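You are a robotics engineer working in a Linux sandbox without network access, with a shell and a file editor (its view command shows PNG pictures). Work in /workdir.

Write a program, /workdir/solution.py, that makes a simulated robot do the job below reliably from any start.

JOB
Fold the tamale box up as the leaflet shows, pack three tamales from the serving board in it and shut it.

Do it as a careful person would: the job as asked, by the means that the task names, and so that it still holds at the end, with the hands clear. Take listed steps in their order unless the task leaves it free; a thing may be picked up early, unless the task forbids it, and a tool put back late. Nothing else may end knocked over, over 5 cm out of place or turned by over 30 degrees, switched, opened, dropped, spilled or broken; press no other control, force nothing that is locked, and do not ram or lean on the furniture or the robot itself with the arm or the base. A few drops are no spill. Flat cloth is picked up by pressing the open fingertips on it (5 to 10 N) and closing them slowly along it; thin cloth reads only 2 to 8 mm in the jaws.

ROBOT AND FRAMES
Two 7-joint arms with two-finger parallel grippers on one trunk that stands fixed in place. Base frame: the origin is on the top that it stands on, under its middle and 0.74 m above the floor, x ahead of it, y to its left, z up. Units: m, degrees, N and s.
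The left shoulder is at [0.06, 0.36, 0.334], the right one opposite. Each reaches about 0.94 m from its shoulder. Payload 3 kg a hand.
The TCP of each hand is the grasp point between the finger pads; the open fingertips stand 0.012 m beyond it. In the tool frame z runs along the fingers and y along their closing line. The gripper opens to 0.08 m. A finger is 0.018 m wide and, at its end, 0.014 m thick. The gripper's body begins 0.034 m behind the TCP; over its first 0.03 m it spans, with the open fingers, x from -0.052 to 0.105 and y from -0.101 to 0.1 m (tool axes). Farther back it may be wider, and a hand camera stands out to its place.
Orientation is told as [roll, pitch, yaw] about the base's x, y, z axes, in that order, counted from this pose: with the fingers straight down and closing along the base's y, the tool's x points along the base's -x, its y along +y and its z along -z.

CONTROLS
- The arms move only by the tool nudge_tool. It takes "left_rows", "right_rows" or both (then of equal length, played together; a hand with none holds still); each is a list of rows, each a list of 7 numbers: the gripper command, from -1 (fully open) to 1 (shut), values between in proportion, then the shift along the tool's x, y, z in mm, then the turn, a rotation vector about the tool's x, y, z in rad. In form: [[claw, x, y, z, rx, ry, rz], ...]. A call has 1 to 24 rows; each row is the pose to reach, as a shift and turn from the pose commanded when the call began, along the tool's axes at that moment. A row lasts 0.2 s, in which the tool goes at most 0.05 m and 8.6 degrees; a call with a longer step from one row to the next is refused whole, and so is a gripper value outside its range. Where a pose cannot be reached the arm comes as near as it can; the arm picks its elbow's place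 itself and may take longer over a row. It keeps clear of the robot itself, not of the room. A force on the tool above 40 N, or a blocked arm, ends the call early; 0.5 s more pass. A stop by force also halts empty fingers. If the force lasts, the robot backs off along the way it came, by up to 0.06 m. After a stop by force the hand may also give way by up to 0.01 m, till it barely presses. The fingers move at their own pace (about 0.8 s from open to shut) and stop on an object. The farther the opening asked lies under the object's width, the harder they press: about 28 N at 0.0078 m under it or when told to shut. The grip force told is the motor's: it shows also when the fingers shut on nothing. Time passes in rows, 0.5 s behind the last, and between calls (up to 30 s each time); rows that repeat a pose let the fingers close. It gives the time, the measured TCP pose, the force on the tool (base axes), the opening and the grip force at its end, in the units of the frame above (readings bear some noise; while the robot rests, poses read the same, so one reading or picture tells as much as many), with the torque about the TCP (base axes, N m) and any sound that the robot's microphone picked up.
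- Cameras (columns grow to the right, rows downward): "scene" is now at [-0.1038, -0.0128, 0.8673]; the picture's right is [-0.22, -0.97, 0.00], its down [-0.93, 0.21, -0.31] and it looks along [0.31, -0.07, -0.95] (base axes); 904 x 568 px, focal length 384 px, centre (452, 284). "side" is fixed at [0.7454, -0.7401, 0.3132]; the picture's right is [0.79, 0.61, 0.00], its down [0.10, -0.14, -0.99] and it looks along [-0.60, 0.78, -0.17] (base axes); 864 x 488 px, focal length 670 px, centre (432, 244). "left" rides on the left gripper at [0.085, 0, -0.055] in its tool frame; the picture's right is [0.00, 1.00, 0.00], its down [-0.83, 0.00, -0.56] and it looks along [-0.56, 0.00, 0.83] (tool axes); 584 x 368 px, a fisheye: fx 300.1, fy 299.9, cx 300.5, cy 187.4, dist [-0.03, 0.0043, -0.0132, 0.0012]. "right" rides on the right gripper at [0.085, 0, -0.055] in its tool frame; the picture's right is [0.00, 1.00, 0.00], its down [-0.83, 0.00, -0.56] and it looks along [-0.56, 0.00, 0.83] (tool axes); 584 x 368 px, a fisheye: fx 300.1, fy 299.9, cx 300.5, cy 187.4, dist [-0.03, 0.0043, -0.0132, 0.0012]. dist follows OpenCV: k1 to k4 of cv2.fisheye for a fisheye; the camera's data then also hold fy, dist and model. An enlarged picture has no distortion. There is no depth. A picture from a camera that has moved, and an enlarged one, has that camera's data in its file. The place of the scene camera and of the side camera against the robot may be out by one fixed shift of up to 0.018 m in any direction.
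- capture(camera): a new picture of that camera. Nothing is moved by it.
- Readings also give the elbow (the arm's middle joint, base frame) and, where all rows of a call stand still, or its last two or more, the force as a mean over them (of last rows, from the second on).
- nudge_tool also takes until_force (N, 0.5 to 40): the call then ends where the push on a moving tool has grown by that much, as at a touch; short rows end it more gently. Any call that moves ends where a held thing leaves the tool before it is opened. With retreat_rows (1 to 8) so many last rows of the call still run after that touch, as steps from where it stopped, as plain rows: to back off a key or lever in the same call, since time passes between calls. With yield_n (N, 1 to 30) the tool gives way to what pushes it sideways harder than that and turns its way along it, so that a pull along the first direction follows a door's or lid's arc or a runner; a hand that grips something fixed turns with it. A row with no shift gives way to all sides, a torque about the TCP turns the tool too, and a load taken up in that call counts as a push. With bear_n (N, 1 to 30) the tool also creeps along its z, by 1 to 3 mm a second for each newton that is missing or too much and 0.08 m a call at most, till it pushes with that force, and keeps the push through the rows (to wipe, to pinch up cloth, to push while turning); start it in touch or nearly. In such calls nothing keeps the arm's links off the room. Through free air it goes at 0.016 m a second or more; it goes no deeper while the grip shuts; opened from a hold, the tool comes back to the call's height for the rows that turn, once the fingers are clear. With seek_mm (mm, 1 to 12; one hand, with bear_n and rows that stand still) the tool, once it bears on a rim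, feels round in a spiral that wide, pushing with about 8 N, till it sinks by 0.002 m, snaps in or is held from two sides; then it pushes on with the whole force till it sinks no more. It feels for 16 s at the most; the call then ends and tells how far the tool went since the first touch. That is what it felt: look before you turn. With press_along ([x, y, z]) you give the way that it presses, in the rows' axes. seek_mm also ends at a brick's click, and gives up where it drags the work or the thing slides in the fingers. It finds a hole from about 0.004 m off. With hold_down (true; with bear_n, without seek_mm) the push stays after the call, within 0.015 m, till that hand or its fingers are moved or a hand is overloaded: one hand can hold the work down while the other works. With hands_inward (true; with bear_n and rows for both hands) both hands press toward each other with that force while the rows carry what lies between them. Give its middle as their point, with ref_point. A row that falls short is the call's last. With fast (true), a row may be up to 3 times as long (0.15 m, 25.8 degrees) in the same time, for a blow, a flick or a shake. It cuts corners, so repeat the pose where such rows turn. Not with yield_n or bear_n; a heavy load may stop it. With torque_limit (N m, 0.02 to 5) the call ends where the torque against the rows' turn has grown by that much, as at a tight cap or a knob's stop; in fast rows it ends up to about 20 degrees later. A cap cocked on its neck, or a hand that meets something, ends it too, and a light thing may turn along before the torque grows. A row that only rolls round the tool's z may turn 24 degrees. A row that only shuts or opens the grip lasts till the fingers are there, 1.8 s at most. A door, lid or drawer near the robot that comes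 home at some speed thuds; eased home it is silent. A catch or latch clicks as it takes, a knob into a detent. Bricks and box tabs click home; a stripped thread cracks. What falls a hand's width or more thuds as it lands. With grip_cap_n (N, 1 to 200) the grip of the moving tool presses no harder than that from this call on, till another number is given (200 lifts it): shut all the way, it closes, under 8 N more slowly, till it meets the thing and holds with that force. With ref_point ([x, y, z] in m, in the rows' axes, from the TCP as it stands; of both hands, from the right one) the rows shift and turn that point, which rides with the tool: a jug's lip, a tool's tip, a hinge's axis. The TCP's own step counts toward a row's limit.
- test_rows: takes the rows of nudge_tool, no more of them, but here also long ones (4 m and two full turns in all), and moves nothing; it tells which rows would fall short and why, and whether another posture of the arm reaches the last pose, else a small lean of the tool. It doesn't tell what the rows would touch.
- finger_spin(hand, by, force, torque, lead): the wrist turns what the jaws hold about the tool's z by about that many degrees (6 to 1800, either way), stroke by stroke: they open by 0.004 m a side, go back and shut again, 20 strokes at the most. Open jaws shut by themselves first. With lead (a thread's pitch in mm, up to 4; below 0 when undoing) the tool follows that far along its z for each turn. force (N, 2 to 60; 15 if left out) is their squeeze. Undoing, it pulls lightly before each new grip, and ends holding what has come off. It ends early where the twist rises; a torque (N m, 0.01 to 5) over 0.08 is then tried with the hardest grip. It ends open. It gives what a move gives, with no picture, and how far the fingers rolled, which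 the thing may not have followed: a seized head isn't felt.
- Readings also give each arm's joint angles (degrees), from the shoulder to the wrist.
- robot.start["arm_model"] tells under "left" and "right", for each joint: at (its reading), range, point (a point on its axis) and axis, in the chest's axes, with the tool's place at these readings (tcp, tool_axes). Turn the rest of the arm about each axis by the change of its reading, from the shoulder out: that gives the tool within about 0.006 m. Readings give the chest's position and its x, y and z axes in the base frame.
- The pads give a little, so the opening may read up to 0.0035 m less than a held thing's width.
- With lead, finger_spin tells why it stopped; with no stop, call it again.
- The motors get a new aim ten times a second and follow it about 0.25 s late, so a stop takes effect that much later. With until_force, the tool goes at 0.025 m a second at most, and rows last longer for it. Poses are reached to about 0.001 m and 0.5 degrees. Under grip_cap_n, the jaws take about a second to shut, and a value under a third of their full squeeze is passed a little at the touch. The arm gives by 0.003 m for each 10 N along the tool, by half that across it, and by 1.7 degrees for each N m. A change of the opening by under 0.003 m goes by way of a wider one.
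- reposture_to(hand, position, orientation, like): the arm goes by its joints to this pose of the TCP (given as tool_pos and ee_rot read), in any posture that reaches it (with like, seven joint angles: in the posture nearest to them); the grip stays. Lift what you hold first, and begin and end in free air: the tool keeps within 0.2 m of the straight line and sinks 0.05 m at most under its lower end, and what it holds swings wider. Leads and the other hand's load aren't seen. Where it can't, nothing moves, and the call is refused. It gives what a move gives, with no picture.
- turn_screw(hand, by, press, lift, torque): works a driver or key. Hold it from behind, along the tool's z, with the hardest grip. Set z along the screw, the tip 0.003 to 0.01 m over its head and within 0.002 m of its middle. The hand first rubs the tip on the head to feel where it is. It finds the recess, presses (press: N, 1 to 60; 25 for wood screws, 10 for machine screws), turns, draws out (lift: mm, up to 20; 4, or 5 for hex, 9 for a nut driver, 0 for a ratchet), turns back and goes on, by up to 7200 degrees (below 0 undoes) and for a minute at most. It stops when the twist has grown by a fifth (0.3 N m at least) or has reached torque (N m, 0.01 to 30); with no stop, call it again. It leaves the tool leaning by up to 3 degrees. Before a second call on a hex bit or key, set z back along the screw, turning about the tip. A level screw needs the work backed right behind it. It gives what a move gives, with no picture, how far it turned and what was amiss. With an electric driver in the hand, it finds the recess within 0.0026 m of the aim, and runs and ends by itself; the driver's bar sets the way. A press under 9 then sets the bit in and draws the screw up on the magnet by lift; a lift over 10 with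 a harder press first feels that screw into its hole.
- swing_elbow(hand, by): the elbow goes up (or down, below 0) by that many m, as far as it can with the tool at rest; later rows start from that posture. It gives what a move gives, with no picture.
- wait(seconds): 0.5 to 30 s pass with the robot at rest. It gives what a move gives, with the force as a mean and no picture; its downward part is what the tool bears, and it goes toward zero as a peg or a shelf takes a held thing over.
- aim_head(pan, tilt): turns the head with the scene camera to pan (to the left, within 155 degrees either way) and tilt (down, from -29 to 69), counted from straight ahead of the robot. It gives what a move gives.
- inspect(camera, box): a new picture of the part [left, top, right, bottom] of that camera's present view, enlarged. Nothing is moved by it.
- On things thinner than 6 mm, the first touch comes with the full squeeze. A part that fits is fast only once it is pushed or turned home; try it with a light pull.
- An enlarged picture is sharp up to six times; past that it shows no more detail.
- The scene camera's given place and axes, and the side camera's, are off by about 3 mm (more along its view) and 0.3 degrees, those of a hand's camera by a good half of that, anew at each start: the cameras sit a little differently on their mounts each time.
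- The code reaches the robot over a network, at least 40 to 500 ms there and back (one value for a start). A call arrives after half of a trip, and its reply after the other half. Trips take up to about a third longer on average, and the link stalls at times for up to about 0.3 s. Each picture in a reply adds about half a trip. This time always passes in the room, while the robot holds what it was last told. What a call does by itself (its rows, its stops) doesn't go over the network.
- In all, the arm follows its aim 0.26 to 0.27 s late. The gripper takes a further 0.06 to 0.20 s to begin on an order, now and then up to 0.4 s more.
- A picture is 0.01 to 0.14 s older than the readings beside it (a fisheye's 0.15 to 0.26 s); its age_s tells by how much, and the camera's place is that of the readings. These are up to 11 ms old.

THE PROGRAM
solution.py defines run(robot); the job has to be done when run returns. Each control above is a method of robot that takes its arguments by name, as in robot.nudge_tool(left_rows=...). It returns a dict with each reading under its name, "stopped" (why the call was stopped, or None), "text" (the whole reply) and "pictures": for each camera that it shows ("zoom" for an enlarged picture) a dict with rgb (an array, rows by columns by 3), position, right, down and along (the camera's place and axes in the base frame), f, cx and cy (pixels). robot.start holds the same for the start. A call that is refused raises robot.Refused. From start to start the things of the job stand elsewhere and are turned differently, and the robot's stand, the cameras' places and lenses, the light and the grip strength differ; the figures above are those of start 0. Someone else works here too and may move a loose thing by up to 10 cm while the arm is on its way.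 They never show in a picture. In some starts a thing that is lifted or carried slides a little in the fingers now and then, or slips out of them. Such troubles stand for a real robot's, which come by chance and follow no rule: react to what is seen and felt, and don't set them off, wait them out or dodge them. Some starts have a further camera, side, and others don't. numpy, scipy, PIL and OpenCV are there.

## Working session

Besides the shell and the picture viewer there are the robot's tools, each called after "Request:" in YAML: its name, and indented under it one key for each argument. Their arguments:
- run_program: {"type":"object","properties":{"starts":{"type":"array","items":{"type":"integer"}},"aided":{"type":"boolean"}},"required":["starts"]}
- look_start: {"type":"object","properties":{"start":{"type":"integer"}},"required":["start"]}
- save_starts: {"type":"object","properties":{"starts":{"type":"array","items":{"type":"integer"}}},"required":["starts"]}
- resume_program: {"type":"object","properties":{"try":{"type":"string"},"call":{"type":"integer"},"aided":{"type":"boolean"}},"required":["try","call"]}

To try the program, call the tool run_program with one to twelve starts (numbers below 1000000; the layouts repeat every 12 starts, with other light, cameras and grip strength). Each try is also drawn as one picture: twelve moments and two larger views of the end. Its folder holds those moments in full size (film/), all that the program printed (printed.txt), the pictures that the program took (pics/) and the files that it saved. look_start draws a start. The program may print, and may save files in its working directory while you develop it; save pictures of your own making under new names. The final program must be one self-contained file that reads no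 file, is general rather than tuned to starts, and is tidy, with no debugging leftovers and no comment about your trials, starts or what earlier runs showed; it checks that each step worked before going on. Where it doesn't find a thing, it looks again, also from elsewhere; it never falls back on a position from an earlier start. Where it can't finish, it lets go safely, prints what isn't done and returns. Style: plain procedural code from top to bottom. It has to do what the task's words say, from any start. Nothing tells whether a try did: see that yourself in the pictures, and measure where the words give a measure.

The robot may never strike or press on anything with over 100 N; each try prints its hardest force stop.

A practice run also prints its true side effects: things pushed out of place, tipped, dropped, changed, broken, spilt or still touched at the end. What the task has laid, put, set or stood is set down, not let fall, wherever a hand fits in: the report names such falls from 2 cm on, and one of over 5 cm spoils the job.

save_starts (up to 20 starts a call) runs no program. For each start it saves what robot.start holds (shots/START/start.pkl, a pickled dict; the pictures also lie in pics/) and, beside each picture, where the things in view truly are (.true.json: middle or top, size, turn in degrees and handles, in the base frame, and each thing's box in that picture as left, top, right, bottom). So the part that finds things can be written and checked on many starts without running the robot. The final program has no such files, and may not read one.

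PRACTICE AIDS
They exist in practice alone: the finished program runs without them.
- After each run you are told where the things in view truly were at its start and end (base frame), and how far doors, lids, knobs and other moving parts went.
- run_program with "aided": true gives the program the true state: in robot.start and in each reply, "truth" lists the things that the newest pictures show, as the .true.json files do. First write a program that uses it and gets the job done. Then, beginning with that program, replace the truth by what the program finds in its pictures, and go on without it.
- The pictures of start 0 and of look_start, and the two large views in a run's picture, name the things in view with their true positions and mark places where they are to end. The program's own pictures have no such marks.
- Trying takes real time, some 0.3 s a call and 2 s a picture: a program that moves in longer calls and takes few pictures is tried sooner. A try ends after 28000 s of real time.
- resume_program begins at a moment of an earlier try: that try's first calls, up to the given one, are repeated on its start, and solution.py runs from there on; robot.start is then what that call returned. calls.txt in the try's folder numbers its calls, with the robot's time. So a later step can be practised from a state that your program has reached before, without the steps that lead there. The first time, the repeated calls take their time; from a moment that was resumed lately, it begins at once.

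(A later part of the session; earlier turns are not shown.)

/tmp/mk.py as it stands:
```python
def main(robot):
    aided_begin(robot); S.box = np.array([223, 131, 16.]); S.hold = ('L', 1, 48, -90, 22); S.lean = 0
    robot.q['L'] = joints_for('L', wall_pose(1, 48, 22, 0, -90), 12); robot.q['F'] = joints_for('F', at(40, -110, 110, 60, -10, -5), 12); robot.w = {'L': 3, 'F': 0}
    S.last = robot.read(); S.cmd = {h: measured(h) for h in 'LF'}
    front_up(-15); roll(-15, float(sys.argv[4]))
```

```bash
cd /workdir && cat p/d_handle.py
```

```text
# ---------------------------------------------------------------- ways of handling the card

def slide_blank(x, y, yaw):
    """Drags the flat blank to a place under F's open fingertips."""
    for _ in range(7):
        if is_near(x, y, yaw, 9, 11):
            return
        shift = 1.1 * np.array([x - S.box['x'], y - S.box['y'], 0])
        shift *= min(1, 70 / np.linalg.norm(shift))
        turn = np.clip(2.5 * (yaw - S.box['yaw']), -25, 25)
        B, origin = box_frame(S.box)
        wish = (B.T @ ([170, 80, 0] - shift / 2 - origin))[:2]
        spots = np.clip(wish, [-100, -65], [100, 65]), np.clip(wish, [-50, -125], [50, 200])
        spot = B @ [*min(spots, key=lambda p: np.linalg.norm(p - wish)), 0] + origin

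        def hand(t, z):
            return (*pose(*(spot + t * shift + z * Z), 20 + (t - 0.5) * turn), OPEN)

        move(F=[shifted(S.aim['F'], z=5), hand(0, 75)], step=25, settle=1)
        if has_moved('F'):
            continue
        move(F=[hand(0, 13)], step=25, settle=2)
        move(F=[hand(0, 0)], step=2.5, settle=3)
        move(F=[hand(t, 0) for t in shares(4)], step=4.5, turn=3, settle=2)
        place((*(origin + shift / 1.1)[:2], S.box['yaw'] + turn / 4))
        lift('F', 75)
        locate()
    raise Trouble('the blank does not slide to its place')


def rest_on(hand, x, y, *angles, via=()):
    """Sets a hand's fingertips on the card, to hold it down."""
    confirm_place(hand)
    move_one(hand, [*via, against([x, y, 12], [Z], *angles)], step=12 if via else 25, settle=2)
    move_one(hand, [against([x, y, 2], [Z], *angles)], step=2.5, settle=1)


def bear(hand, newtons):
    """Presses down with a hand."""
    for _ in range(3):
        miss = newtons - force(hand)[2]
        if abs(miss) < 3:
            return
        move_one(hand, [shifted(S.aim[hand], z=-np.clip(miss / 3, -3, 7.5))], step=2.5, settle=3)


def skim_table(hand, beside):
    """Feels for the table beside the card. It returns the height at which the fingertips just clear it."""
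    move_one(hand, [beside(12)], step=18, settle=1)
    move_one(hand, [beside(3)], step=3, settle=2)
    offset = (tip(measured(hand)) - tip(beside(3)))[2]
    move_one(hand, [beside(-0.6 - offset)], step=0.6, settle=2, may_stop=True)
    return (0.7 if force(hand)[2] > 1.5 else 0.2) - min(offset, 1) / 2


def raise_panel(hand, name, y, width, first, last, push, upright, over=None, slack=0):
    """Raises a side wall or wing while the other hand holds the card down.

    The fingertips push on its edge and lift it by friction, then get under it and push it up to the angle
    upright, and from there down to the angle over. The hand's angles go from first to last on the way.
    """
    hinge = np.array([PANELS[name][1][0], y, 0])
    out = X * np.sign(hinge[0])

    def edge(distance, z):
        angles = first + np.subtract(last, first) * np.clip(1 - distance / (width - 6), 0, 1)
        return against(hinge + distance * out + z * Z, [out, Z], *angles)

    def on_face(angle, r=width - 15):
        c, n = cs(angle)
        return against(hinge + out * (r * c + 1.5 * n) + Z * (1.5 + r * n - 1.5 * c), [n * out - c * Z], *last)

    low = skim_table(hand, lambda z: edge(width + 5, z))
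    bear('F' if hand == 'L' else 'L', 23)
    if S.box[name] < 20:
        aim = width - push / 3
        move_one(hand, [edge(width + 5, low)] * 2 + [edge(aim, low)], step=1, settle=3)
        for _ in range(3):
            miss = push - out @ force(hand)
            if miss < 1.5:
                break
            aim -= min(miss / 2.2, 4)
            move_one(hand, [edge(aim, low)], step=1.2, settle=2)
        slid = np.clip(out @ (tip(measured(hand)) - tip(edge(width, 0))) + 0.5, -7, 7)
        place(box_pose() + [*(rot(Z, S.box['yaw']) @ out * slid)[:2], 0, 0, 0])
        aim -= slid
        move_one(hand, [edge(aim - width * (1 - cs(a)[0]) - a / 18, low + (width - 4) * cs(a)[1])
                        for a in range(3, 58, 3)], settle=1)
        move_one(hand, [edge(0.9 * width, 0.85 * width), edge(width + 3, 0.55 * width)], step=6)
    move_one(hand, [edge(width + 3, 6)], step=6, settle=1)
    path = [edge(0.88 * width, 7), edge(0.72 * width, 0.385 * width), edge(0.5 * width, 0.52 * width)]
    move_one(hand, path + [edge(0.55 * width / np.tan(np.radians(a)), 0.55 * width) for a in (75, upright)],
             step=4, settle=2)
    if over:
        move_one(hand, [on_face(128 + (over - 128) * t, width - 15 + slack * t) for t in np.linspace(0, 1, 5)],
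                 step=2.5, settle=2)
        if slack:
            move_one(hand, [shifted(S.aim[hand], z=-4)], step=1.5, settle=2)
        path = [on_face(a) for a in (140, 120, 100, 80, 65)] + [edge(0.5 * width, width + 25)]
    else:
        path = [edge(0.2 * width, 0.62 * width), edge(0.75 * width, width), edge(0.8 * width, width + 25)]
    move_one(hand, path, step=8, settle=1)


def on_wall(hold, out=0, **changes):
    """The pose of a hold on the far wall: y along it, r up it, and leaning inward with it by lean."""
    h = SimpleNamespace(**{**hold, **changes})
    c, n = cs(h.lean)
    p, R = pose(86.5 + out - h.r * n, h.y, 1.5 + h.r * c, -90 if h.hand == 'L' else 90, -h.lean, h.lean_y)
    B, origin = (values[0] for values in frames(S.box))
    return B @ p + origin, B @ R


def over_wall(hold, out, r):
    """A pose on the way into or out of a hold. The higher it is, the more the wrist leans away from its shoulder."""
    return on_wall(hold, out, y=hold['enter'], r=r, lean_y=hold['lean_y'] + r / (-10 if hold['hand'] == 'L' else 7))


def pinch(hand, y, r, lean, lean_y, elbow, out=0, width=50, enter=None):
    """Takes the far wall between the fingers, coming down on it at enter and moving along it to y."""
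    hold = dict(hand=hand, thing='box', y=y, r=r, lean=lean, lean_y=lean_y, enter=enter or y)

    def closing(gap):
        """The jaws stand a slanting wall up as they close, and the hand rises with it."""
        slant = min(max(90 + lean - S.box['far'], 0), np.degrees(np.arcsin(np.clip((gap - 3) / (52 - r), 0, 1))))
        return (*shifted(on_wall(hold, out * gap / width), z=r * (cs(lean - slant)[0] - cs(lean)[0])), claw(gap))

    grip(hand, claw(width))
    go(hand, over_wall(hold, out, 80), elbow)
    confirm_place(hand)
    move_one(hand, [over_wall(hold, out, r + 8), closing(width)], step=12, settle=1)
    move_one(hand, [closing(gap) for gap in np.linspace(width, 24, 4)[1:]], settle=2)
    move_one(hand, [closing(gap) for gap in range(20, -1, -4)], settle=4)
    for _ in range(3):
        if opening(hand) > 4.5 and force(hand)[2] > 4:
            hold['r'] += 3
            move_one(hand, [on_wall(hold)], settle=3)
    if not 1.2 < opening(hand) < 7.5:
        raise Trouble('the far wall is not between the fingers')
    S.hold = hold
    S.box['far'] = 90 + lean


def carry(goal, lean=None, partner=None, count=6, **options):
    """Takes the held box to a pose and its far wall to a lean. Partner gives L's pose for each share of the way."""
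    hold, start = S.hold, box_pose()
    goal, leans = np.array([*goal, 0, 0][:5]), (hold['lean'], hold['lean'] if lean is None else lean)
    paths = {'L': [], 'F': []}
    for t in shares(count):
        place(start + t * (goal - start))
        hold['lean'] = leans[0] + t * (leans[1] - leans[0])
        paths[hold['hand']].append(on_wall(hold))
        if partner:
            paths['L'].append(partner(t))
    S.box['far'] = 90 + hold['lean']
    move(**paths, step=10, turn=3 if partner else 4, settle=2, **options)


def above(x, y, yaw):
    """A pose over a place that F can reach, so high that the box clears the board even if it slides in the fingers."""
    return max(x, 220), y, yaw, OVER_BOARD


def hoist():
    carry(above(*box_pose()[:3]))
    follow_slip()


def set_down(x, y, yaw):
    """Carries the held box level and clear of the board to a place, and lowers it."""
    carry((*box_pose()[:3], OVER_BOARD))
    carry(above(x, y, yaw))
    carry((x, y, yaw))


def release():
    """Lets the far wall go and takes the hand aside."""
    hold, S.hold = S.hold, None
    move_one(hold['hand'], [(*on_wall(hold, 10 * t), claw(60 * t)) for t in shares(4)], settle=2)
    move_one(hold['hand'], [over_wall(hold, 10, r) for r in (40, 85)], step=15)
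    aside(hold['hand'])


def level_tray():
    """Tips the held tray back onto its floor, if it rests on its lid."""
    path = []
    if S.box['floor']:
        for change in np.diff(np.linspace(0, S.box['floor'], 7)):
            S.box.update(floor=S.box['floor'] - change, back=S.box['back'] - change)
            path.append(on_wall(S.hold))
        S.box['floor'] = 0
        move_one(S.hold['hand'], path, step=10, turn=4, settle=2)


def move_tray(goal):
    """Takes the tray to a place by its far wall. It is lifted where the board is in the way.

    Only a hold near the front keeps the hand clear of the leaflet everywhere. Where F cannot get that hold,
    the tray is just fetched to the middle of the table.
    """
    if not S.hold:
        if S.box['y'] > 30:
            pinch('L', 0, 30, 0, S.box['floor'], 20)
            goal = WINGS_PLACE
        else:
            if S.box['floor']:
                go('L', pose(*FARTHER_ASIDE), 30)
            if np.linalg.norm(at(86.5, -45, 0)[0][:2] - F_SHOULDER) > 328:
                pinch('F', -45, 24, 0, -4, 45)
            else:
                pinch('F', 10, 24, 0, 10 + S.box['floor'] / 2, 45)
                goal = WINGS_PLACE
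        level_tray()
        if S.box['y'] < -55:
            hoist()
    if S.box['up']:
        set_down(*goal)
    else:
        carry(goal)
    release()
    clear_hands()
    locate()


def bring_tray(goal, is_ready=lambda: not S.box['floor']):
    """Moves the tray till it is seen at a place and is ready there: unless told otherwise, level."""
    for _ in range(4):
        if not S.hold and is_near(*goal, 10, 4) and is_ready():
            return
        move_tray(goal)
    raise Trouble('the tray does not stay where it is put')


def press_lid(hand, x, y, angles, elbow):
    """Presses the lid flat with a hand's fingertips. With its back wall raised, that tips the tray up."""
    arc = [against([x, 74 + (y - 74) * c, 12 + (y - 74) * n], [Z], *angles) for c, n in map(cs, (45, 30, 15))]
    go(hand, arc[0], elbow)
    rest_on(hand, x, y, *angles, via=arc)
    S.box.update(floor=S.box['floor'] - S.box['back'], back=0)


def fold_back_ear(hand, wall, width, clearance, first, last, elbow):
    """Sweeps a back ear round its crease with a finger that pushes low down, till the ear lies against its wall.

    The hand's angles go from first to last on the way.
    """
    side = 1 if wall == 'far' else -1

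    def post(a, height=19, gap=0):
        c, n = cs(S.box[wall] - max(0, a - 90) / 8)
        up, inward = np.array([side * c, 0, n]), np.array([-side * n, 0, c])
        c, n = cs(a)
        along, face = c * Y + n * inward, n * Y - c * inward
        p, R = against([side * 86.5, 71, 1.5] + height * up + 40 * along + (1.5 + gap) * face, [face],
                       *(first + np.subtract(last, first) * np.clip(a / 90 - 0.5, 0, 1)))
        return np.maximum(p - width / 2 * R[:, 1], [-np.inf, -np.inf, 23]), R

    start = 0 if S.box[f'{wall}_back_ear'] < 25 else 45
    grip(hand, claw(width))
    go(hand, post(start, 90, clearance), elbow)
    move_one(hand, [post(start, 22, clearance)], step=15)
    move_one(hand, [post(a) for a in np.linspace(start, 171, 11)], step=6, settle=2)
    move_one(hand, [post(a) for a in (155, 130, 105, 80)] + [post(65, 40), post(50, 88)], step=14)


def fold_front_ear(side, start, angles, elbow):
    """Sweeps a front ear round its crease with the pad of one of F's open fingers."""
    def post(x, y, z):
        p, R = at(side * x, -y, z, *angles)
        return p + side * 27 * R[:, 1], R

    def arc(a):
        radius = min(42, 57 - a / 8)
        return post(86.5 - radius * cs(a)[1], 71 + radius * cs(a)[0], 18 + min(a, 90) / 5)

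    grip('F', claw(40))
    go('F', post(start, 108, 90), elbow)
    move(F=[post(start, 108, 90), post(start, 108, 14)], step=15)
    move(F=[arc(a) for a in range(0, 61, 15)], step=6)
    move(F=[arc(a) for a in np.linspace(75, 112, 7)], step=7, settle=2)
    move(F=[arc(a) for a in (93, 74, 55, 37)] + [shifted(arc(27), z=65)], step=14)


def withdraw(hand):
    """Opens a hand that is at the work a little, draws it back along its fingers and lifts it."""
    p, R = S.aim[hand] = measured(hand)
    if np.linalg.norm(placed(frames(S.box)) - p, axis=1).min() < 70 or p[2] < 70:
        grip(hand, min(S.grip[hand], claw(opening(hand) + 12)), may_stop=True)
        move_one(hand, [(p - 60 * R[:, 2], R)], step=8, may_stop=True)
    p, R = S.aim[hand]
    if p[2] < 130:
        move_one(hand, [(np.r_[p[:2], 130], R)], step=15, may_stop=True)


def clear_hands():
    """Takes both hands from the work to their places aside."""
    busy = [hand for hand, (p, _) in S.aim.items() if p[0] < 450 and np.linalg.norm(p - pose(*ASIDE[hand])[0]) > 5]
    for hand in busy:
        with suppress(Trouble):
            withdraw(hand)
    for hand in busy:
        if hand == 'F' and S.aim[hand][0][1] > 40:
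            go('F', pose(220, 10, 130, 50, 5), 35)
        aside(hand)


def lay_tamale(height):
    """Lowers the held tamale till it rests on something, and lets it go."""
    p, R = S.aim['L']
    for _ in range(3):
        move(L=[(np.r_[p[:2], height + 12], R)], step=5, settle=2, until_force=8)
        if not S.last['stopped'] or force('L')[2] > 2:
            break
    S.hold = None
    grip('L', claw(41), 3)


def follow_hand():
    """Notes where the held box is by where the hand is, for a move may have ended half way."""
    (p, R), (q, Q) = measured(S.hold['hand']), on_wall(S.hold)
    B, origin = box_frame(S.box)
    x, y, up = p + R @ Q.T @ (origin - q)
    yaw, pitch, _ = Rotation.from_matrix(R @ Q.T @ B).as_euler('ZXY', degrees=True)
    place((x, y, yaw, up, pitch) if up > 10 else (x, y, yaw))


def let_go():
    """Sets down what is held and takes the hands away, as far as that can be done."""
    for _ in range(3):
        try:
            if S.hold and S.hold['thing'] == 'tamale':
                lay_tamale(8)
            if S.hold:
                other = 'F' if S.hold['hand'] == 'L' else 'L'
                withdraw(other)
                aside(other)
                follow_hand()
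                if S.box['up']:
                    set_down(*LIFTING_PLACE)
                elif S.box['y'] > 80:
                    carry((205, 130, 8))
                release()
            return clear_hands()
        except Trouble as trouble:
            print(f'While letting go: {trouble}.')
        finally:
            if not S.hold:
                place(box_pose()[:3])
```

```bash
cd /workdir && cat p/e_steps.py
```

```text
# ---------------------------------------------------------------- the steps of the job

def raise_far_wall():
    slide_blank(165, 115, 7)
    grip('F', OPEN)
    go('F', at(-55, -5, 60, 15), 25)
    rest_on('F', -55, -5, 15)
    grip('L', SHUT)
    go('L', at(165, 5, 100, 0, 15), 37)
    raise_panel('L', 'far', 5, 52, (0, 0, 0), (0, 28, 0), 14, 85)
    aside('L')
    lift('F', 90)
    aside('F')


def crease_far_wall():
    """Bends the far wall past upright, and draws the blank out so that there is room at its near wall."""
    pinch('L', -45, 24, 0, 0, 20, out=14, width=72)
    carry(box_pose(), 26, count=7)
    carry((227, 135, 11))
    release()
    place(NEAR_WALL_PLACE)


def raise_near_wall():
    if not is_near(*NEAR_WALL_PLACE, 14, 7):
        crease_far_wall()
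        S.box['far'] = 64
        locate('far')
        confirm_near(*NEAR_WALL_PLACE)
    grip('F', SHUT)
    go('F', at(-143, -15, 80, 0, 15), 30)
    move(F=[at(-153, -15, 30, 0, 15)])
    grip('L', claw(36))
    go('L', at(70, -10, 90, -30, 10), 35)
    rest_on('L', 58, -10, -30)
    raise_panel('F', 'near', -15, 52, (0, 15, 0), (0, -4, 0), 14, 118, 155)
    go('F', pose(130, 0, 110, 30, 15), 20)
    aside('F')
    lift('L', 25)
    move(L=[at(65, -35, 95, -45, 12)])
    aside('L')


def ready_for_back_ear():
    if not is_near(*EARS_PLACE, 9, 5):
        pinch('L', -40, 22, np.interp(S.box['x'], [180, 210], [2, 10]), 0, 4, out=6, width=72)
        carry(np.add(EARS_PLACE, [5, 0, 0]), 0)
        release()
        S.box['far'] = 64
        locate('far')
        confirm_near(*EARS_PLACE)


def fold_far_back_ear():
    ready_for_back_ear()
    grip('F', OPEN)
    go('F', at(0, -90, 90, 35), 33)
    rest_on('F', 0, -90, 35)
    bear('F', 18)
    fold_back_ear('L', 'far', 0, 6, (6, 25, -1), (6, 28, -1), 29)
    aside('L')
    lift('F', 90)
    aside('F')


def fold_near_back_ear():
    ready_for_back_ear()
    grip('L', claw(74))
    go('L', at(96, 198, 80, 0, 29), 29)
    rest_on('L', 84, 198, 0, 29)
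    bear('L', 18)
    halfway = at(-20, -40, 140, 80, 5, -5)
    go('F', halfway, 40)
    fold_back_ear('F', 'near', 42, 10, (90, -11, -4), (90, -2, -5), 55)
    go('F', halfway, 40)
    aside('F')
    lift('L', 60)
    aside('L')


def outer_finger(x, y, z, width=0, lean_x=0, lean_y=0):
    """F's pose with the outside corner of its finger on the box's side at a point."""
    p, R = at(x, y, z, 0, lean_x, lean_y)
    return p - (width / 2 + 14) * R[:, 1], R, claw(width)


def inner_finger(y, z, width):
    """F's pose with the pad of its finger on the side away from the box at a point."""
    p, R = at(-15, y, z)
    return p + width / 2 * R[:, 1], R, claw(width)


def take_far_wall():
    if not S.hold:
        pinch('L', 48, 22, np.interp(S.box['x'], [180, 210], [2, 10]), 0, 4, out=6, width=72, enter=-40)


def hold_for_front():
    """L holds the blank down by the far wall, with F ready ahead of the front wall."""
    take_far_wall()
    if not is_near(*FRONT_PLACE, 1, 1):
        carry(FRONT_PLACE, 0)
        bear('L', 15)
        S.hold['r'] = tip(S.aim['L'])[2] - 1.5
        grip('F', SHUT)
        go('F', outer_finger(-15, -196, 60), 10)


def fold_front_ears():
    take_far_wall()
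    if S.box['far_front_ear'] < 50:
        carry((200, 88, -3), 0)
        fold_front_ear(1, 114, (93, -13, -12), 20)
    if S.box['near_front_ear'] < 50:
        carry((228, 150, 16), 8)
        fold_front_ear(-1, 132, (93, -8, -12), 8)
        go('F', at(-20, -150, 100, 45, -5, -5), 10)
    hold_for_front()


def crease_front():
    """Pushes on the front's free edge till it curls up, then pushes its outer half upright."""
    hold_for_front()
    low = skim_table('F', lambda z: outer_finger(-15, -196, z))
    y = -181.3
    move(F=[outer_finger(-15, -196, low)] * 2 + [outer_finger(-15, y, low)], step=1, settle=3)
    for _ in range(3):
        miss = 5 + force('F')[1]
        if miss < 1:
            break
        y += min(miss / 2, 3)
        move(F=[outer_finger(-15, y, low)], step=1, settle=2)
    path = []
    for a in range(1, 15):
        c, n = cs(a * np.array([1, 1.85, 2.6]))
        path.append(outer_finger(-15, y + 109 - c @ [51.5, 7, 50.5] + a / 8, low + n @ [51.5, 7, 49]))
    move(F=path, settle=1)
    move(F=[outer_finger(-15, -150, 52), outer_finger(-15, -130, 55)], step=4, settle=1)
    move(F=[outer_finger(-15, -160, 56), outer_finger(-15, -196, 60)], step=10, settle=1)


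def raise_front():
    """Pinches the front's raised half and swings the whole front up with it."""
    hold_for_front()
    move(F=[inner_finger(-190, 55, 72), inner_finger(-184, 14, 66)], step=10, settle=1)
    move(F=[inner_finger(-127 - 57 * c, 57 * n - 18, 68.4 * c) for c, n in map(cs, range(35, 91, 5))], step=6, settle=4)
    if not 1.2 < opening('F') < 5:
        raise Trouble('the front is not between the fingers')
    move(F=[(*at(-15, -75.5 - 51.5 * c, 39 + 51.5 * n), SHUT) for c, n in map(cs, range(5, 91, 5))], step=6, settle=2)
    move(F=[inner_finger(-85, 90, 25), inner_finger(-105, 90, 45), inner_finger(-130, 95, 70),
            inner_finger(-150, 120, 70), outer_finger(-15, -160, 115)], step=12, settle=1)


def roll_front():
    """Rolls the front over the ears, squeezes the double wall flat and presses its tabs into their slots."""
    hold_for_front()
    if S.box['front'] < 80:
        lead_in = [(-15, -160, 50), (-15, -100, 52, 0, 0, -6), (-30, -74, 62, 12, -3, -12), (-45, -54, 68, 28, -7, -15)]
    else:
        lead_in = [(-30, -100, 85, 28, -7, -15), (-45, -40, 85, 32, -7, -15)]
    for point in lead_in + [(-45, -36, 66, 32, -7, -15), (-45, -24, 58, 42, -7, -15), (-45, -22, 44, 43, -7, -12),
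                            (-45, -26, 32, 38, -7, -8), (-45, -32, 22, 31, -7, -4), (-45, -42, 21.5, 21, -7, 0)]:
        move(F=[outer_finger(*point)], step=4, settle=2)

    def inside(y, z, width, closing=None):
        return (*outer_finger(-45, y, z, width, -7)[:2], claw(closing or width))

    for rise in (0, 1, 2, 3, 3, 4, 4, 4):
        move(F=[inside(-42, 22, 21), inside(-48, 24 + rise, 15), inside(-53, 24.5 + rise, 9)],
             step=2, settle=1, may_stop=True)
        grip('F', SHUT, 3, may_stop=True)
        flat = opening('F') < 11.5
        if flat:
            grip('F', claw(6), 3, may_stop=True)
            for _ in range(3):
                if tip(measured('F'))[2] > 14:
                    move(F=[inside(-53, 3, 9, 6)], step=1.5, settle=2, until_force=30)
        move(F=[inside(-53, 20, 9, 20), inside(-38, 22, 28)], step=4, may_stop=True)
        if flat and S.clicks >= 2:
            break
    else:
        raise Trouble('the tabs do not click home')
    S.box.update(near=90, far_front_ear=90, near_front_ear=90, front=90, rim=86, inner=94)
    lift('F', 70)
    aside('F')
    carry(LIFTING_PLACE)
    release()


def lid_point(back, lid, s):
    """(y, z) of the point s along the lid from its hinge, at these angles of the back wall and the lid."""
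    return np.array([74, 1.5]) + 54 * np.array(cs(back)) + s * np.array(cs(back + lid))


def on_flap(back, flap, r, width):
    """L's pose round the flap, with the fingertips r from its crease."""
    y, z = lid_point(back, 0, 137) + r * np.array(cs(back + flap))
    return (*at(-45, y, z, -180, 0, 90 - back - flap), claw(width))


def hook(back, lean, s, gap=0):
    """L's pose with one of its open fingers behind the lid, s from its hinge."""
    c, n = cs(back)
    p, R = at(-55, *(lid_point(back, 0, s) + (1.5 + gap) * np.array([n, -c])), -180, -12 * n, lean)
    return p + 38 * R[:, 1], R, claw(76)


def hold_tray_up():
    """F holds the tray up with the lid's end toward L."""
    if not S.hold:
        bring_tray(LIFTING_PLACE)
        pinch('F', -45, 24, 0, -9, 45)
        hoist()
        carry((290, -140, 20, OVER_BOARD))
        carry(LID_PLACE)


def raise_back():
    """L takes the lid and the back wall up from behind, while F tips the tray toward it and back."""
    hold_tray_up()
    start = max(S.box['back'], 0)
    gap = 43 - 16 * cs(max(S.box['flap'], 0))[1]
    carry((340, -310, 20, 110, 42 - start))
    grip('L', claw(76))
    go('L', hook(start, 85 - start, 215, gap + 2), 53)
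    follow_slip()
    move(L=[hook(start, 85 - start, 144, gap)], step=12, settle=1)
    carry(LID_PLACE, count=14,
          partner=lambda t: hook(start - 4 + (97 - start) * t, 85 - start - (48 - start) * t, 143 - 9 * t))
    move(L=[hook(93 - 58 * t, 37 + 15 * t, 134 + 8 * t) for t in shares(7)], step=14, turn=4)
    move(L=[hook(35, 54, 150, 25), on_flap(35, 0, 70, 76)], step=20)
    aside('L')


def fold_flap():
    """L pinches the flap and bends it over, while F tips the tray to give it room."""
    hold_tray_up()
    start = max(S.box['flap'], 0)
    grip('L', claw(60))
    go('L', on_flap(S.box['back'], start, 70, 60), 53)
    follow_slip('back')
    back = S.box['back']
    move(L=[on_flap(back, start, 58, 60), on_flap(back, start, 20, 60)], step=10, settle=1)
    move(L=[on_flap(back, start, 20, width) for width in (45, 30, 15, 5)], settle=3)
    carry((340, -295, 20, 100, 20), partner=lambda t: on_flap(back * (1 - t), start + (60 - start) * t, 20, 5), count=8)
    carry((340, -285, 20, 85, -8), partner=lambda t: on_flap(0, 60 + 66 * t, 20, 5), count=8)
    carry(LID_PLACE, partner=lambda t: on_flap(14 * t, 126 - 68 * t, 20, 5 + 20 * t), count=8)
    move(L=[on_flap(14, 58, 20, 50), on_flap(14, 58, 65, 60)], step=15)
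    aside('L')


def ready_for_wing():
    """Brings the tray to its place for the wings, and returns a pose by way of which F gets to them."""
    bring_tray(WINGS_PLACE, lambda: at(131, 210, 0)[0][0] < FAR_WING_LIMIT)
    move(L=[(*S.aim['L'], SHUT)], F=[(*S.aim['F'], SHUT)])
    return at(0, 40, 170, 80, 5, -5)


def fold_near_wing():
    halfway = ready_for_wing()
    press_lid('L', 60, 216, (-50, 16, -15), 33)
    go('F', halfway, 35)
    go('F', against([-131, 214, 60], [-X, Z], 90, 0, -2), 38)
    raise_panel('F', 'near_wing', 214, 44, (90, 0, -2), (90, -28, 1), 7, 118, 172, 12)
    lift('L', 70)
    aside('L')
    go('F', halfway, 35)
    aside('F')


def fold_far_wing():
    go('F', ready_for_wing(), 35)
    press_lid('F', -50, 208, (52, -2, -16), 39)
    go('L', against([131, 210, 80], [X, Z], 0, 3, -5), 14)
    raise_panel('L', 'far_wing', 210, 44, (0, 3, -5), (0, 28, -5), 14, 118, 172, 4)
    lift('F', 70)
    aside('L')
    go('F', at(60, 0, 170, 80, 5, 5), 40)
    aside('F')


def sort_tamales(view):
    """The places (-1, 0, 1 across the box) in which tamales lie well, and the others as (x, y, yaw), nearest first."""
    filled, loose = [], []
    B, origin = box_frame(S.box)
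    for x, y, yaw in find_tamales(view, 200, -130, 190):
        across, along, _ = B.T @ ([x, y, 0] - origin)
        if abs(across) < 72 and abs(along) < 22 and abs(yaw - S.box['yaw']) < 14:
            filled.append(np.sign(across) if abs(across) > 22 else 0)
        else:
            loose.append((x, y, yaw))
    return filled, sorted(loose, key=lambda t: -t[0] - 3 * t[1])


def spread_tamales():
    """Pushes the two outer tamales apart with the fingers, to make room between them."""
    move(L=[(*at(0, 3, 130, -90), SHUT)], step=25, settle=1)
    confirm_place('L')
    move(L=[at(0, 3, 40, -90)], step=25)
    move(L=[at(0, 3, 9, -90)], step=6, settle=1)
    move(L=[(*at(0, 3, 9, -90), claw(width)) for width in (8, 16, 24, 32, 37, 41)], settle=3)
    move(L=[(*at(0, 3, 9, -90), claw(36)), at(0, 3, 130, -90)], step=25)


def take_tamale(view, x, y, yaw, others):
    """Lifts a tamale seen in a view, and tells how far one end of it hangs down if it lay propped up."""
    def hand(height):
        return pose(x, y, height, yaw - 90, np.clip((90 - x) / 15, 0, 5), 6)

    room = min([99] + [np.hypot(other[0] - x, (other[1] - y) / 3) for other in others])
    wide = claw(np.clip(2 * room - 72, 42, 58))
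    grip('L', wide)
    go('L', hand(130), np.interp(x, [20, 220], [55, 20]))
    (x, y, z, yaw, tilt), clear = fit_tamale([view, look('L')], x, y, yaw)
    if clear < 0.07:
        raise Trouble('a tamale is no longer where it was')
    level, sag = (18, 0) if z < 38 and abs(tilt) < 20 else (z - 6, 10 + 52 * abs(cs(tilt)[1]))
    move(L=[hand(level + 24 + sag)], step=25, settle=2)
    for low in (level, level - 9):
        move(L=[hand(low)], step=5, settle=1, until_force=8)
        if tip(measured('L'))[2] > low + 5:
            raise Trouble('a finger met something beside the tamale')
        grip('L', claw(24), 4)
        if 28 < opening('L') < 42:
            S.hold = dict(hand='L', thing='tamale')
            move(L=[hand(82 + sag)], step=15)
            return sag
        grip('L', wide, 3)
    raise Trouble('the tamale is not between the fingers')


def put_tamale(slot, sag):
    for _ in range(3):
        move(L=[at(37 * slot, 3, 82 + sag, -90, 0, 7)], step=20, settle=1)
        if not has_moved('L'):
            break
    move(L=[at(37 * slot, 3, 34 + sag, -90, 0, 7)], step=12, settle=1)
    lay_tamale(9)
    move(L=[at(37 * slot, 3, 130, -90, 0, 7)], step=20)


def pack():
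    bring_tray(PACKING_PLACE)
    go('F', pose(470, -400, 280, 30), 15)
    for _ in range(5):
        view = close_look((200, -130, 0))
        filled, loose = sort_tamales(view)
        if len(filled) == 3:
            return
        if not loose:
            raise Trouble('no further tamale is to be seen')
        slot = next(slot for slot in (1, -1, 0) if slot not in filled)
        if slot == 0:
            spread_tamales()
        put_tamale(slot, take_tamale(view, *loose[0], loose[1:]))
        aside('L')
        locate()
    raise Trouble('the tamales do not lie side by side in the box')


def behind_lid(back, lid, x, s, yaw, lean_x, lean_y):
    """L's pose with its shut fingers against the lid from behind, their ends at x and s from its hinge."""
    slope = max(back + lid, 90 - lean_y)
    c, n = cs(slope)
    normal = np.array([0, n, -c])
    point = np.array([x, *lid_point(back, lid, 137)]) - (137 - s) * np.array([0, c, n])
    return against(point + 1.5 * normal, [normal], yaw, lean_x, lean_y)


def astride(lid, s, width=None, lean=None):
    """L's pose over the lid's hinge: one fingertip on the lid, s from it, the other behind the back wall."""
    c, n = cs(91 + lid)
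    clearance = 2.5 if lean is None else 2.5 + 14 * max(0, cs(89 - lid - lean)[1])
    touch = lid_point(91, lid, s) + clearance * np.array([n, -c])
    if lean is None:
        gap = np.array([74.8, 45]) - touch
        width, lean = np.hypot(*gap), np.degrees(np.arctan2(-gap[1], gap[0]))
    c, n = cs(lean)
    return (*at(15, *(touch + width / 2 * np.array([c, -n])), 0, 8, lean), claw(width))


def ahead(y, z, lean):
    """F's pose with the side of one open finger at a point ahead of the box."""
    p, R = against([45, y, z], [-Y], 92, 10, lean)
    return p - 46 * R[:, 1], R, claw(78)


def tucking(lid, flap, r):
    c, n = cs(91 + lid + flap)
    y, z = lid_point(91, lid, 137) + r * np.array([c, n]) + 1.5 * np.array([n, -c])
    return ahead(y, z - 2.5, -16)


def shut():
    """L lowers the lid and holds the box from behind, while F bends the flap in behind the front wall."""
    bring_tray(PACKING_PLACE)
    locate('back', 'lid')
    move(L=[(*S.aim['L'], SHUT)], F=[(*S.aim['F'], claw(78))])
    go('F', ahead(-86, 90, -8), 30)
    confirm_place('F')
    move(F=[ahead(-84, 20, -8), ahead(-76.5, 20, -8)], step=10, settle=1)
    back, lid = S.box['back'] - 3, S.box['lid']
    if lid < 20:
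        lean = np.interp(at(0, 259, 0)[0][0], [228, 280], [30, 14])
        start = behind_lid(back, 0, 50, 128, 25, lean, 31)
        go('L', shifted(start, y=22, z=60), 33)
        move(L=[shifted(start, y=22), start], step=10)
        move(L=[behind_lid(back + (91 - back) * t, 8 * t, 50, min(128, 150 - 30 * t), 25, lean + (13 - lean) * t * t,
                           31 - 7 * t) for t in shares(8)], step=10, settle=1)
        move(L=[behind_lid(91, 8 + 40 * t, 50 - 35 * t, 120 - 28 * t, 25 - 25 * t, 13 - 5 * t, 24) for t in shares(12)],
             step=8, settle=1)
    else:
        go('L', shifted(behind_lid(back, lid, 15, 92, 0, 8, 24), y=25, z=25), 35)
        move(L=[behind_lid(back + (91 - back) * t, lid + (48 - lid) * t, 15, 92, 0, 8, 24)
                for t in np.linspace(0, 1, 6)], step=6, settle=1)
    move(L=[astride(48, 90, width, 24) for width in range(6, 79, 6)], step=6, settle=2)
    if np.linalg.norm(force('L')) > 12:
        raise Trouble('the lid does not give way')
    move(F=[ahead(-104, 24, -10), ahead(-120, 60, -12), ahead(-118, 95, -16)], step=10)
    move(L=[astride(53, 82, 78, 26), astride(58, 72, 78, 29), astride(62, 63, 78, 33), astride(62, 62)],
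         step=4, turn=2, settle=2)
    S.box.update(back=90, lid=62)
    if has_moved('F'):
        move(L=[astride(62, 62)], step=2, settle=1)
    move(F=[tucking(62, 45, 36)], step=10)
    for flap, r in ((75, 31), (90, 28), (106, 26)):
        move(F=[tucking(62, flap, r)], step=4, settle=2)
    for lid in (67, 72, 76):
        move(F=[tucking(lid, 106 - 0.3 * (lid - 62), 25)], L=[astride(lid, 62)], step=3, settle=2)
    move(F=[ahead(-100, 68, -16), ahead(-105, 120, -12)], step=10)
    move(L=[astride(lid, 62) for lid in (80, 84, 88, 91)], step=3, settle=3)
    move(L=[astride(88, 62, 76, 8)], step=3)
    lift('L', 70)
    aside('L')
    aside('F')


# what is to be done, the step that does it, and the angles that the creases must then have at least
STEPS = [
    ('raise the far wall', raise_far_wall, dict(far=33)),
    ('crease the far wall', crease_far_wall, dict(far=54)),
    ('raise the near wall', raise_near_wall, dict(near=68, near_front_ear=-25, near_back_ear=-25)),
    ('fold the far back ear in', fold_far_back_ear, dict(far=45, far_back_ear=78)),
    ('fold the near back ear in', fold_near_back_ear, dict(near=56, near_back_ear=78)),
    ('fold the front ears in', fold_front_ears, dict(near=58, far_front_ear=50, near_front_ear=50)),
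    ('crease the front', crease_front, dict(rim=24)),
    ('raise the front', raise_front, dict(near=50, front=25)),
    ('roll the front over', roll_front, dict(front=80)),
    ('raise the back wall', raise_back, dict(back=22)),
    ('fold the flap', fold_flap, dict(back=0, flap=48)),
    ('raise the back wall again', raise_back, dict(back=22)),
    ('fold the near wing', fold_near_wing, dict(near_wing=85)),
    ('fold the far wing', fold_far_wing, dict(far_wing=85)),
    ('pack three tamales', pack, {}),
    ('shut the box', shut, dict(back=78, lid=82)),
]


def achieve(what, step, least):
    """Does a step, and again if need be, till the pictures show that it has worked."""
    for _ in range(6):
        try:
            step()
            S.box.update({crease: angle + 10 for crease, angle in least.items()})
            locate(*least)
            if all(S.box[crease] >= angle for crease, angle in least.items()):
                return
            print(f'Trying to {what}: the card is not bent far enough.')
        except Trouble as trouble:
            print(f'Trying to {what}: {trouble}.')
        let_go()
        locate(*{'far': 0, **least})
    raise Unfinished('six attempts failed')


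def run(robot):
    S.robot, S.last, S.hold, S.clicks = robot, robot.start, None, 0
    S.seats = {camera: np.zeros(6) for camera in 'SLF'}
    S.box = dict.fromkeys((*POSE, *PANELS), 0.0)
    set_mirror(1)
    to_do = list(STEPS)
    try:
        survey()
        while to_do:
            achieve(*to_do[0])
            del to_do[0]
        print('The box is folded, packed with three tamales and shut.')
    except (Trouble, Unfinished, robot.Refused) as reason:
        let_go()
        print(f'Stopped: {reason}. Not done:', ', '.join(what for what, _, _ in to_do) + '.')
```

```bash
cd /workdir && sed -n 182,256p runs/107_start158/log.txt | cut -c1-190; cat v/mk.py | head -80
```

```text
== fold the front ears in t=362.7
pinch:976 t=365 L=149,115,270 f=-0,0,-0 w=72.5 |  box=185,77,-1
pinch:977 t=370 go L  |  box=185,77,-1
   measure #39 SL share=0.92 err [-0.7 -0.6 -0.1]  cpu=0.1
pinch:979 t=374 L=91,48,19 f=-1,1,-0 w=72.5 |  box=185,77,-1
pinch:980 t=376 L=87,49,19 f=0,-0,-0 w=24.5 |  box=171,77,0
pinch:981 t=384 L=85,48,23 f=0,0,0 w=2.7 | F=92 box=184,77,-1
fold_front_ears:1311 t=386 L=86,48,24 f=-0,0,0 w=2.9 | F=89 box=200,89,-3
fold_front_ear:1124 t=388 F=151,-310,190 f=0,-0,0 w=39.7 |  box=200,89,-3
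fold_front_ear:1125 t=391 go F  |  box=200,89,-3
fold_front_ear:1126 t=393 F=88,-110,11 f=2,0,10 w=39.5 |  box=200,89,-3 tilt=1
fold_front_ear:1127 t=397 F=24,-93,23 f=-0,-1,0 w=39.9 | N=67 Ffe=67 box=197,95,-7
fold_front_ear:1128 t=400 F=22,-57,29 f=0,-1,-0 w=39.9 | Ffe=128 box=199,90,-4
fold_front_ear:1129 t=402 F=41,-111,79 f=0,0,0 w=39.9 | Ffe=66 box=200,89,-3
fold_front_ears:1314 t=406 L=83,48,24 f=-0,-0,1 w=4.2 | F=92 box=224,151,16
fold_front_ear:1124 t=407 F=-41,-170,79 f=-0,-0,0 w=39.9 |  box=224,151,16
fold_front_ear:1125 t=409 go F  |  box=224,151,16
fold_front_ear:1126 t=411 F=-107,-106,17 f=0,1,1 w=39.9 |  box=224,151,16
fold_front_ear:1127 t=415 F=-24,-90,34 f=-1,-1,-1 w=39.9 | N=81 Nfe=78 box=225,150,16
fold_front_ear:1128 t=418 F=-20,-55,40 f=0,-0,1 w=39.9 | N=78 Nfe=118 box=224,150,16
fold_front_ear:1129 t=421 F=-39,-106,93 f=-0,1,0 w=40.0 | Nfe=61 box=224,150,16
fold_front_ears:1316 t=423 go F  |  box=224,150,16
hold_for_front:1301 t=425 L=86,48,24 f=0,-0,0 w=2.9 | F=89 MOVED box leaflet [4.0 1.0 0.0] box=226,132,16 tilt=1
bear:892 t=427 L=87,47,20 f=0,0,7 w=2.9 | MOVED box leaflet [2.0 0.0 0.0] box=227,132,16
bear:892 t=428 L=86,47,19 f=-1,2,9 w=2.9 |  box=227,132,16
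bear:892 t=430 L=86,47,16 f=-1,0,8 w=2.9 | MOVED box leaflet [2.0 0.0 0.0] box=227,132,16
hold_for_front:1304 t=432 F=-14,-133,100 f=0,-0,-0 w=0.1 |  box=227,132,16
hold_for_front:1305 t=433 go F  |  box=227,132,16
   measure #41 SF share=0.85 err [-0.4 -0.2 0.1 -0.0 0.0] N=73(77) Ffe=68(66) Nfe=59(61) cpu=1.2
== crease the front t=433.4
skim_table:897 t=437 F=-16,-212,12 f=-0,1,-0 w=0.1 |  box=227,132,16
skim_table:898 t=439 F=-15,-210,3 f=-0,0,0 w=0.1 |  box=227,132,16
skim_table:900 t=441 F=-14,-210,1 f=-0,-0,-0 w=0.1 |  box=227,132,16
   STOP in row 6 (left hand): the force on the tool passed its limit at 40 N (the readings are from after the 
   NEWKEY stopped in row 6 (left hand): the force on the tool passed its limit at 40 N (the readings are from after the stop); the commanded pose is now the measured one
crease_front:1325 t=448 F=-14,-197,1 f=-2,-4,0 w=0.1 |  box=226,134,16
crease_front:1331 t=449 F=-15,-196,0 f=-1,-5,0 w=0.1 |  box=226,134,16
crease_front:1336 t=453 F=-16,-183,45 f=-2,-5,0 w=0.1 | front=10 rim=15 inner=14 box=225,135,15
crease_front:1337 t=456 F=-14,-144,58 f=-0,-3,9 w=0.1 | rim=70 inner=15 box=226,136,16
crease_front:1338 t=459 F=-15,-212,59 f=-0,0,0 w=0.1 | rim=34 inner=2 box=225,135,15
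   measure #43 SF share=0.86 err [-0.5 -0.4 0.1 -0.0 -0.0] rim=37(34) cpu=0.5
== raise the front t=458.6
raise_front:1344 t=463 F=-14,-152,14 f=0,1,0 w=66.6 |  box=225,135,15
raise_front:1345 t=467 F=-15,-127,40 f=1,2,0 w=2.4 | front=8 rim=66 inner=15 box=224,133,15
raise_front:1348 t=472 F=-15,-78,91 f=0,-4,2 w=2.4 | N=66 Ffe=89 Nfe=83 front=76 rim=16 inner=-4 back=3 box=224,135,15 up=4 tilt=3
raise_front:1349 t=475 F=-13,-176,114 f=0,1,0 w=0.0 | Ffe=86 Nfe=61 front=36 rim=35 inner=4 box=226,133,16 up=4 tilt=4
   measure #45 SF share=0.54 err [-1.1 2.7 0.3 -4.8 3.4] N=67(66) front=41(36) cpu=1.0
== roll the front over t=475.3
roll_front:1362 t=482 F=-14,-175,50 f=0,-0,0 w=0.0 | front=33 MOVED box leaflet [2.0 0.0 0.0] box=225,133,16 up=4 tilt=3
roll_front:1362 t=486 F=-14,-115,52 f=-1,-3,3 w=0.0 | Nfe=69 front=52 rim=47 box=225,136,16
roll_front:1362 t=488 F=-29,-95,59 f=2,-3,2 w=11.5 | Ffe=89 Nfe=84 front=76 rim=44 box=221,138,14
roll_front:1362 t=491 F=-43,-82,62 f=3,-2,2 w=27.5 | Nfe=103 front=90 box=222,137,14
roll_front:1362 t=493 F=-45,-68,58 f=-1,-6,2 w=31.0 | N=74 Ffe=90 Nfe=112 rim=58 inner=7 box=220,142,11
roll_front:1362 t=495 F=-45,-61,54 f=-2,-12,15 w=40.7 | N=81 Ffe=109 Nfe=117 rim=72 box=219,145,9
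   STOP in row 6 (left hand): the force on the tool passed its limit at 42 N (the readings are from after the 
roll_front:1362 t=499 F=-44,-56,36 f=0,-0,4 w=42.7 | N=90 Ffe=90 Nfe=90 rim=97 inner=22 box=227,134,16
roll_front:1362 t=501 F=-45,-58,27 f=-0,1,4 w=38.3 | inner=34 box=229,132,17 tilt=1
roll_front:1362 t=503 F=-44,-61,19 f=-1,-1,4 w=31.2 | inner=52 box=228,132,17
roll_front:1362 t=505 F=-45,-67,20 f=0,1,0 w=22.9 | inner=64 box=229,132,17
roll_front:1368 t=507 F=-45,-70,23 f=-1,2,2 w=16.5 | rim=79 inner=90 box=230,131,17 tilt=1
roll_front:1370 t=509 F=-45,-72,22 f=-1,2,1 w=9.2 | N=88 rim=73 inner=107 box=229,132,17
roll_front:1373 t=510 F=-45,-72,23 f=-2,0,-0 w=9.3 |  box=229,132,17 tilt=1
   NEWKEY heard: click, click
   HEARD click, click
roll_front:1376 t=514 F=-43,-70,13 f=-1,-1,1 w=9.3 | rim=81 inner=99 box=229,134,17
roll_front:1377 t=517 F=-46,-67,21 f=0,0,0 w=28.6 | inner=98 box=228,134,17
roll_front:1383 t=519 F=-45,-67,92 f=0,-1,0 w=28.6 |  box=228,133,17
roll_front:1384 t=525 go F  |  box=228,134,17
roll_front:1385 t=530 L=87,49,13 f=-0,-0,-0 w=2.6 |  box=191,-7,2 tilt=1
release:1027 t=532 L=97,48,13 f=-0,-0,-0 w=60.4 |  box=192,-7,2
release:1028 t=534 L=96,-40,87 f=0,-0,0 w=60.4 |  box=192,-7,2
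release:1029 t=539 go L  |  box=192,-7,2
   measure #46 S share=0.99 err [-0.8 -0.0 -0.0] front=90(90) cpu=0.3
== raise the back wall t=539.1
pinch:976 t=541 F=136,-227,190 f=-0,-0,0 w=50.3 |  box=192,-7,2
"""harness: kinematic run of single steps"""
import sys,pickle; sys.path.insert(0,'/workdir/dev')
import mock, numpy as np
from scipy.spatial.transform import Rotation as Rot
def between(a, b, t): return a[0] + (b[0] - a[0]) * t, a[1] @ Rot.from_rotvec(Rot.from_matrix(a[1].T @ b[1]).as_rotvec() * t).as_matrix()
mock.between=between; mock.DOWN=np.diag([-1.,1,-1]); mock.print=lambda *a:None
SRC=open('/tmp/final.py').read()
def fresh(subs=(),box=(176,-22,-3),**angles):
    src=SRC
    for a,b in subs:
        assert a in src,a
        src=src.replace(a,b)
    g={}; exec(src,g); S=g['S']
    robot=mock.Mock(365); robot.start['arm_model']=pickle.load(open('/workdir/shots/0/start.pkl','rb'))['arm_model']
    S.robot,S.last,S.hold,S.clicks=robot,robot.start,None,2
    S.box=dict.fromkeys((*g['POSE'],*g['PANELS']),0.0); S.box.update(angles); g['place'](box); g['set_mirror'](1)
    g.update(look=lambda *a:None,close_look=lambda *a:None,locate=lambda *a:None,follow_slip=lambda *a:None,has_moved=lambda h:False)
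    o=g['opening']; g['opening']=lambda h:33.5 if abs(o(h)-24)<.01 else max(o(h),2.6)
    g['bear']=lambda h,n:None
    g['aside']('L'); g['aside']('F'); robot.report()
    return g,robot
def worst(robot,keys=None):
    w=robot.worst; robot.worst={}
    return ' '.join(f"{k}={v[0]:.0f}({v[1]})" for k,v in w.items() if v[0]<mock.LIMIT.get(k,mock.LIMIT.get(k[1:]))+8)
```

```bash
cd /workdir && cat v/mock2.py | head -150; cat mk.sh
```

```text
"""kinematic dry run of the final code with stubbed vision"""
import sys,pickle; sys.path.insert(0,'/workdir/dev')
import mock, numpy as np
from scipy.spatial.transform import Rotation as Rot
def between(a, b, t): return a[0] + (b[0] - a[0]) * t, a[1] @ Rot.from_rotvec(Rot.from_matrix(a[1].T @ b[1]).as_rotvec() * t).as_matrix()
mock.between=between; mock.DOWN=np.diag([-1.,1,-1])
exec(open('/tmp/final.py').read())
robot=mock.Mock(float(sys.argv[1]) if len(sys.argv)>1 and sys.argv[1].isdigit() else 372); robot.start['arm_model']=pickle.load(open('/workdir/shots/0/start.pkl','rb'))['arm_model']
def caller():
    f = sys._getframe(2)
    while f.f_code.co_name in ('move_one', 'grip', 'move', 'go', 'aside', 'lift', 'carry'): f = f.f_back
    return f'{f.f_code.co_name}:{f.f_lineno}'
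_move,_go=move,go
def move(**k):
    MODE[0]=None if sys._getframe(1).f_code.co_name in('carry','level_tray') or sys._getframe(2).f_code.co_name in('carry','level_tray') else 'move'; _move(**k); bad=robot.report()
    if bad: print(caller(),bad)
def go(*a):
    MODE[0]='go'; _go(*a); bad=robot.report()
    if bad: print(caller(),'go',bad)
def find_blank(): place((139,133,6))
look=close_look=lambda *a:None
calibrate=lambda v:True
LEAF=[None,(340,200,0)]
find_leaflet=lambda v:LEAF.pop()
TYP=dict(far=64,near=80,back=28,flap=57,near_front_ear=-18,near_back_ear=-18)
def locate(*a):
    for k in a:
        if k in TYP and not (S.box[k]>55 and 'ear' in k) and not (k=='back' and (S.box['lid']>80 or S.box[k]==10)): S.box[k]=TYP[k]
_release=release
def release():
    lean=S.hold['lean']; _release()
    if S.box['front']<80: S.box['x']-=12 if S.box['x']>200 else 3
_note=robot.note
def note(hands):
    _note(hands)
    if not hasattr(S,'box'): return
    marks=placed(frames(S.box)); marks=marks[marks[:,2]>8]
    if len(marks) and MODE[0]:
        for h in hands:
            b=mock.parts(h,robot.q[h],robot.w[h])['hand']; b=b if MODE[0]=='go' else b[:20]
            D=np.linalg.norm(b[:,None,:3]-marks[None],axis=2)-b[:,None,3]; d=D.min()
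            if d<robot.worst.get(h+'card',(99,))[0]: robot.worst[h+'card']=(d,MODE[0]+str(D.min(1).argmin()))
robot.note=note; MODE=[None]; mock.LIMIT['card']=6
follow_slip=locate
has_moved=lambda h:False
_opening=opening
def opening(h):
    w=_opening(h); return 33.5 if abs(w-24)<.01 else max(w,2.6)
TAM=[({1,-1,0},[]),({1,-1},[(14,-195,5)]),({1},[(155,-195,0)]),(set(),[(235,-195,0)])]
sort_tamales=lambda v:TAM.pop()
fit_tamale=lambda v,x,y,yaw:((x,y,22,yaw,0),.1)
find_tamales=lambda v,x,y,r:[(x,y,0)]
def bear(h,n): move_one(h,[shifted(S.aim[h],z=-3)])
_achieve=achieve
def achieve(what,step,least):
    print('==',what,int(robot.t)); S.clicks=2; _achieve(what,step,least)
    if len(sys.argv)>1 and sys.argv[1]=='letgo': print('  let_go'); let_go()
run(robot)
#!/bin/sh
# mk.sh final | dev | resume RUN STEP [count]
cd /workdir; cat p/[a-e]_*.py > /tmp/final.py
if [ "$1" = final ]; then cp /tmp/final.py solution.py; else cat /tmp/final.py p/z_spy.py > solution.py; fi
if [ "$1" = resume ]; then sed -i "s/^RESUME = None/RESUME = ('$2', '$3', ${4:-99})/" solution.py
python3 - "$2" "$3" <<'P'
import pickle,sys
t=[s for s in pickle.load(open(f'/workdir/runs/{sys.argv[1]}/states.pkl','rb')) if s[0]==sys.argv[2]][0][1]
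L=[l.split() for l in open(f'/workdir/runs/{sys.argv[1]}/calls.txt')]
print('call',[l for l in L if float(l[1])<=t+0.051][-1],t)
P
fi
python3 -c "import ast;ast.parse(open('/workdir/solution.py').read())"; wc -l /tmp/final.py
```

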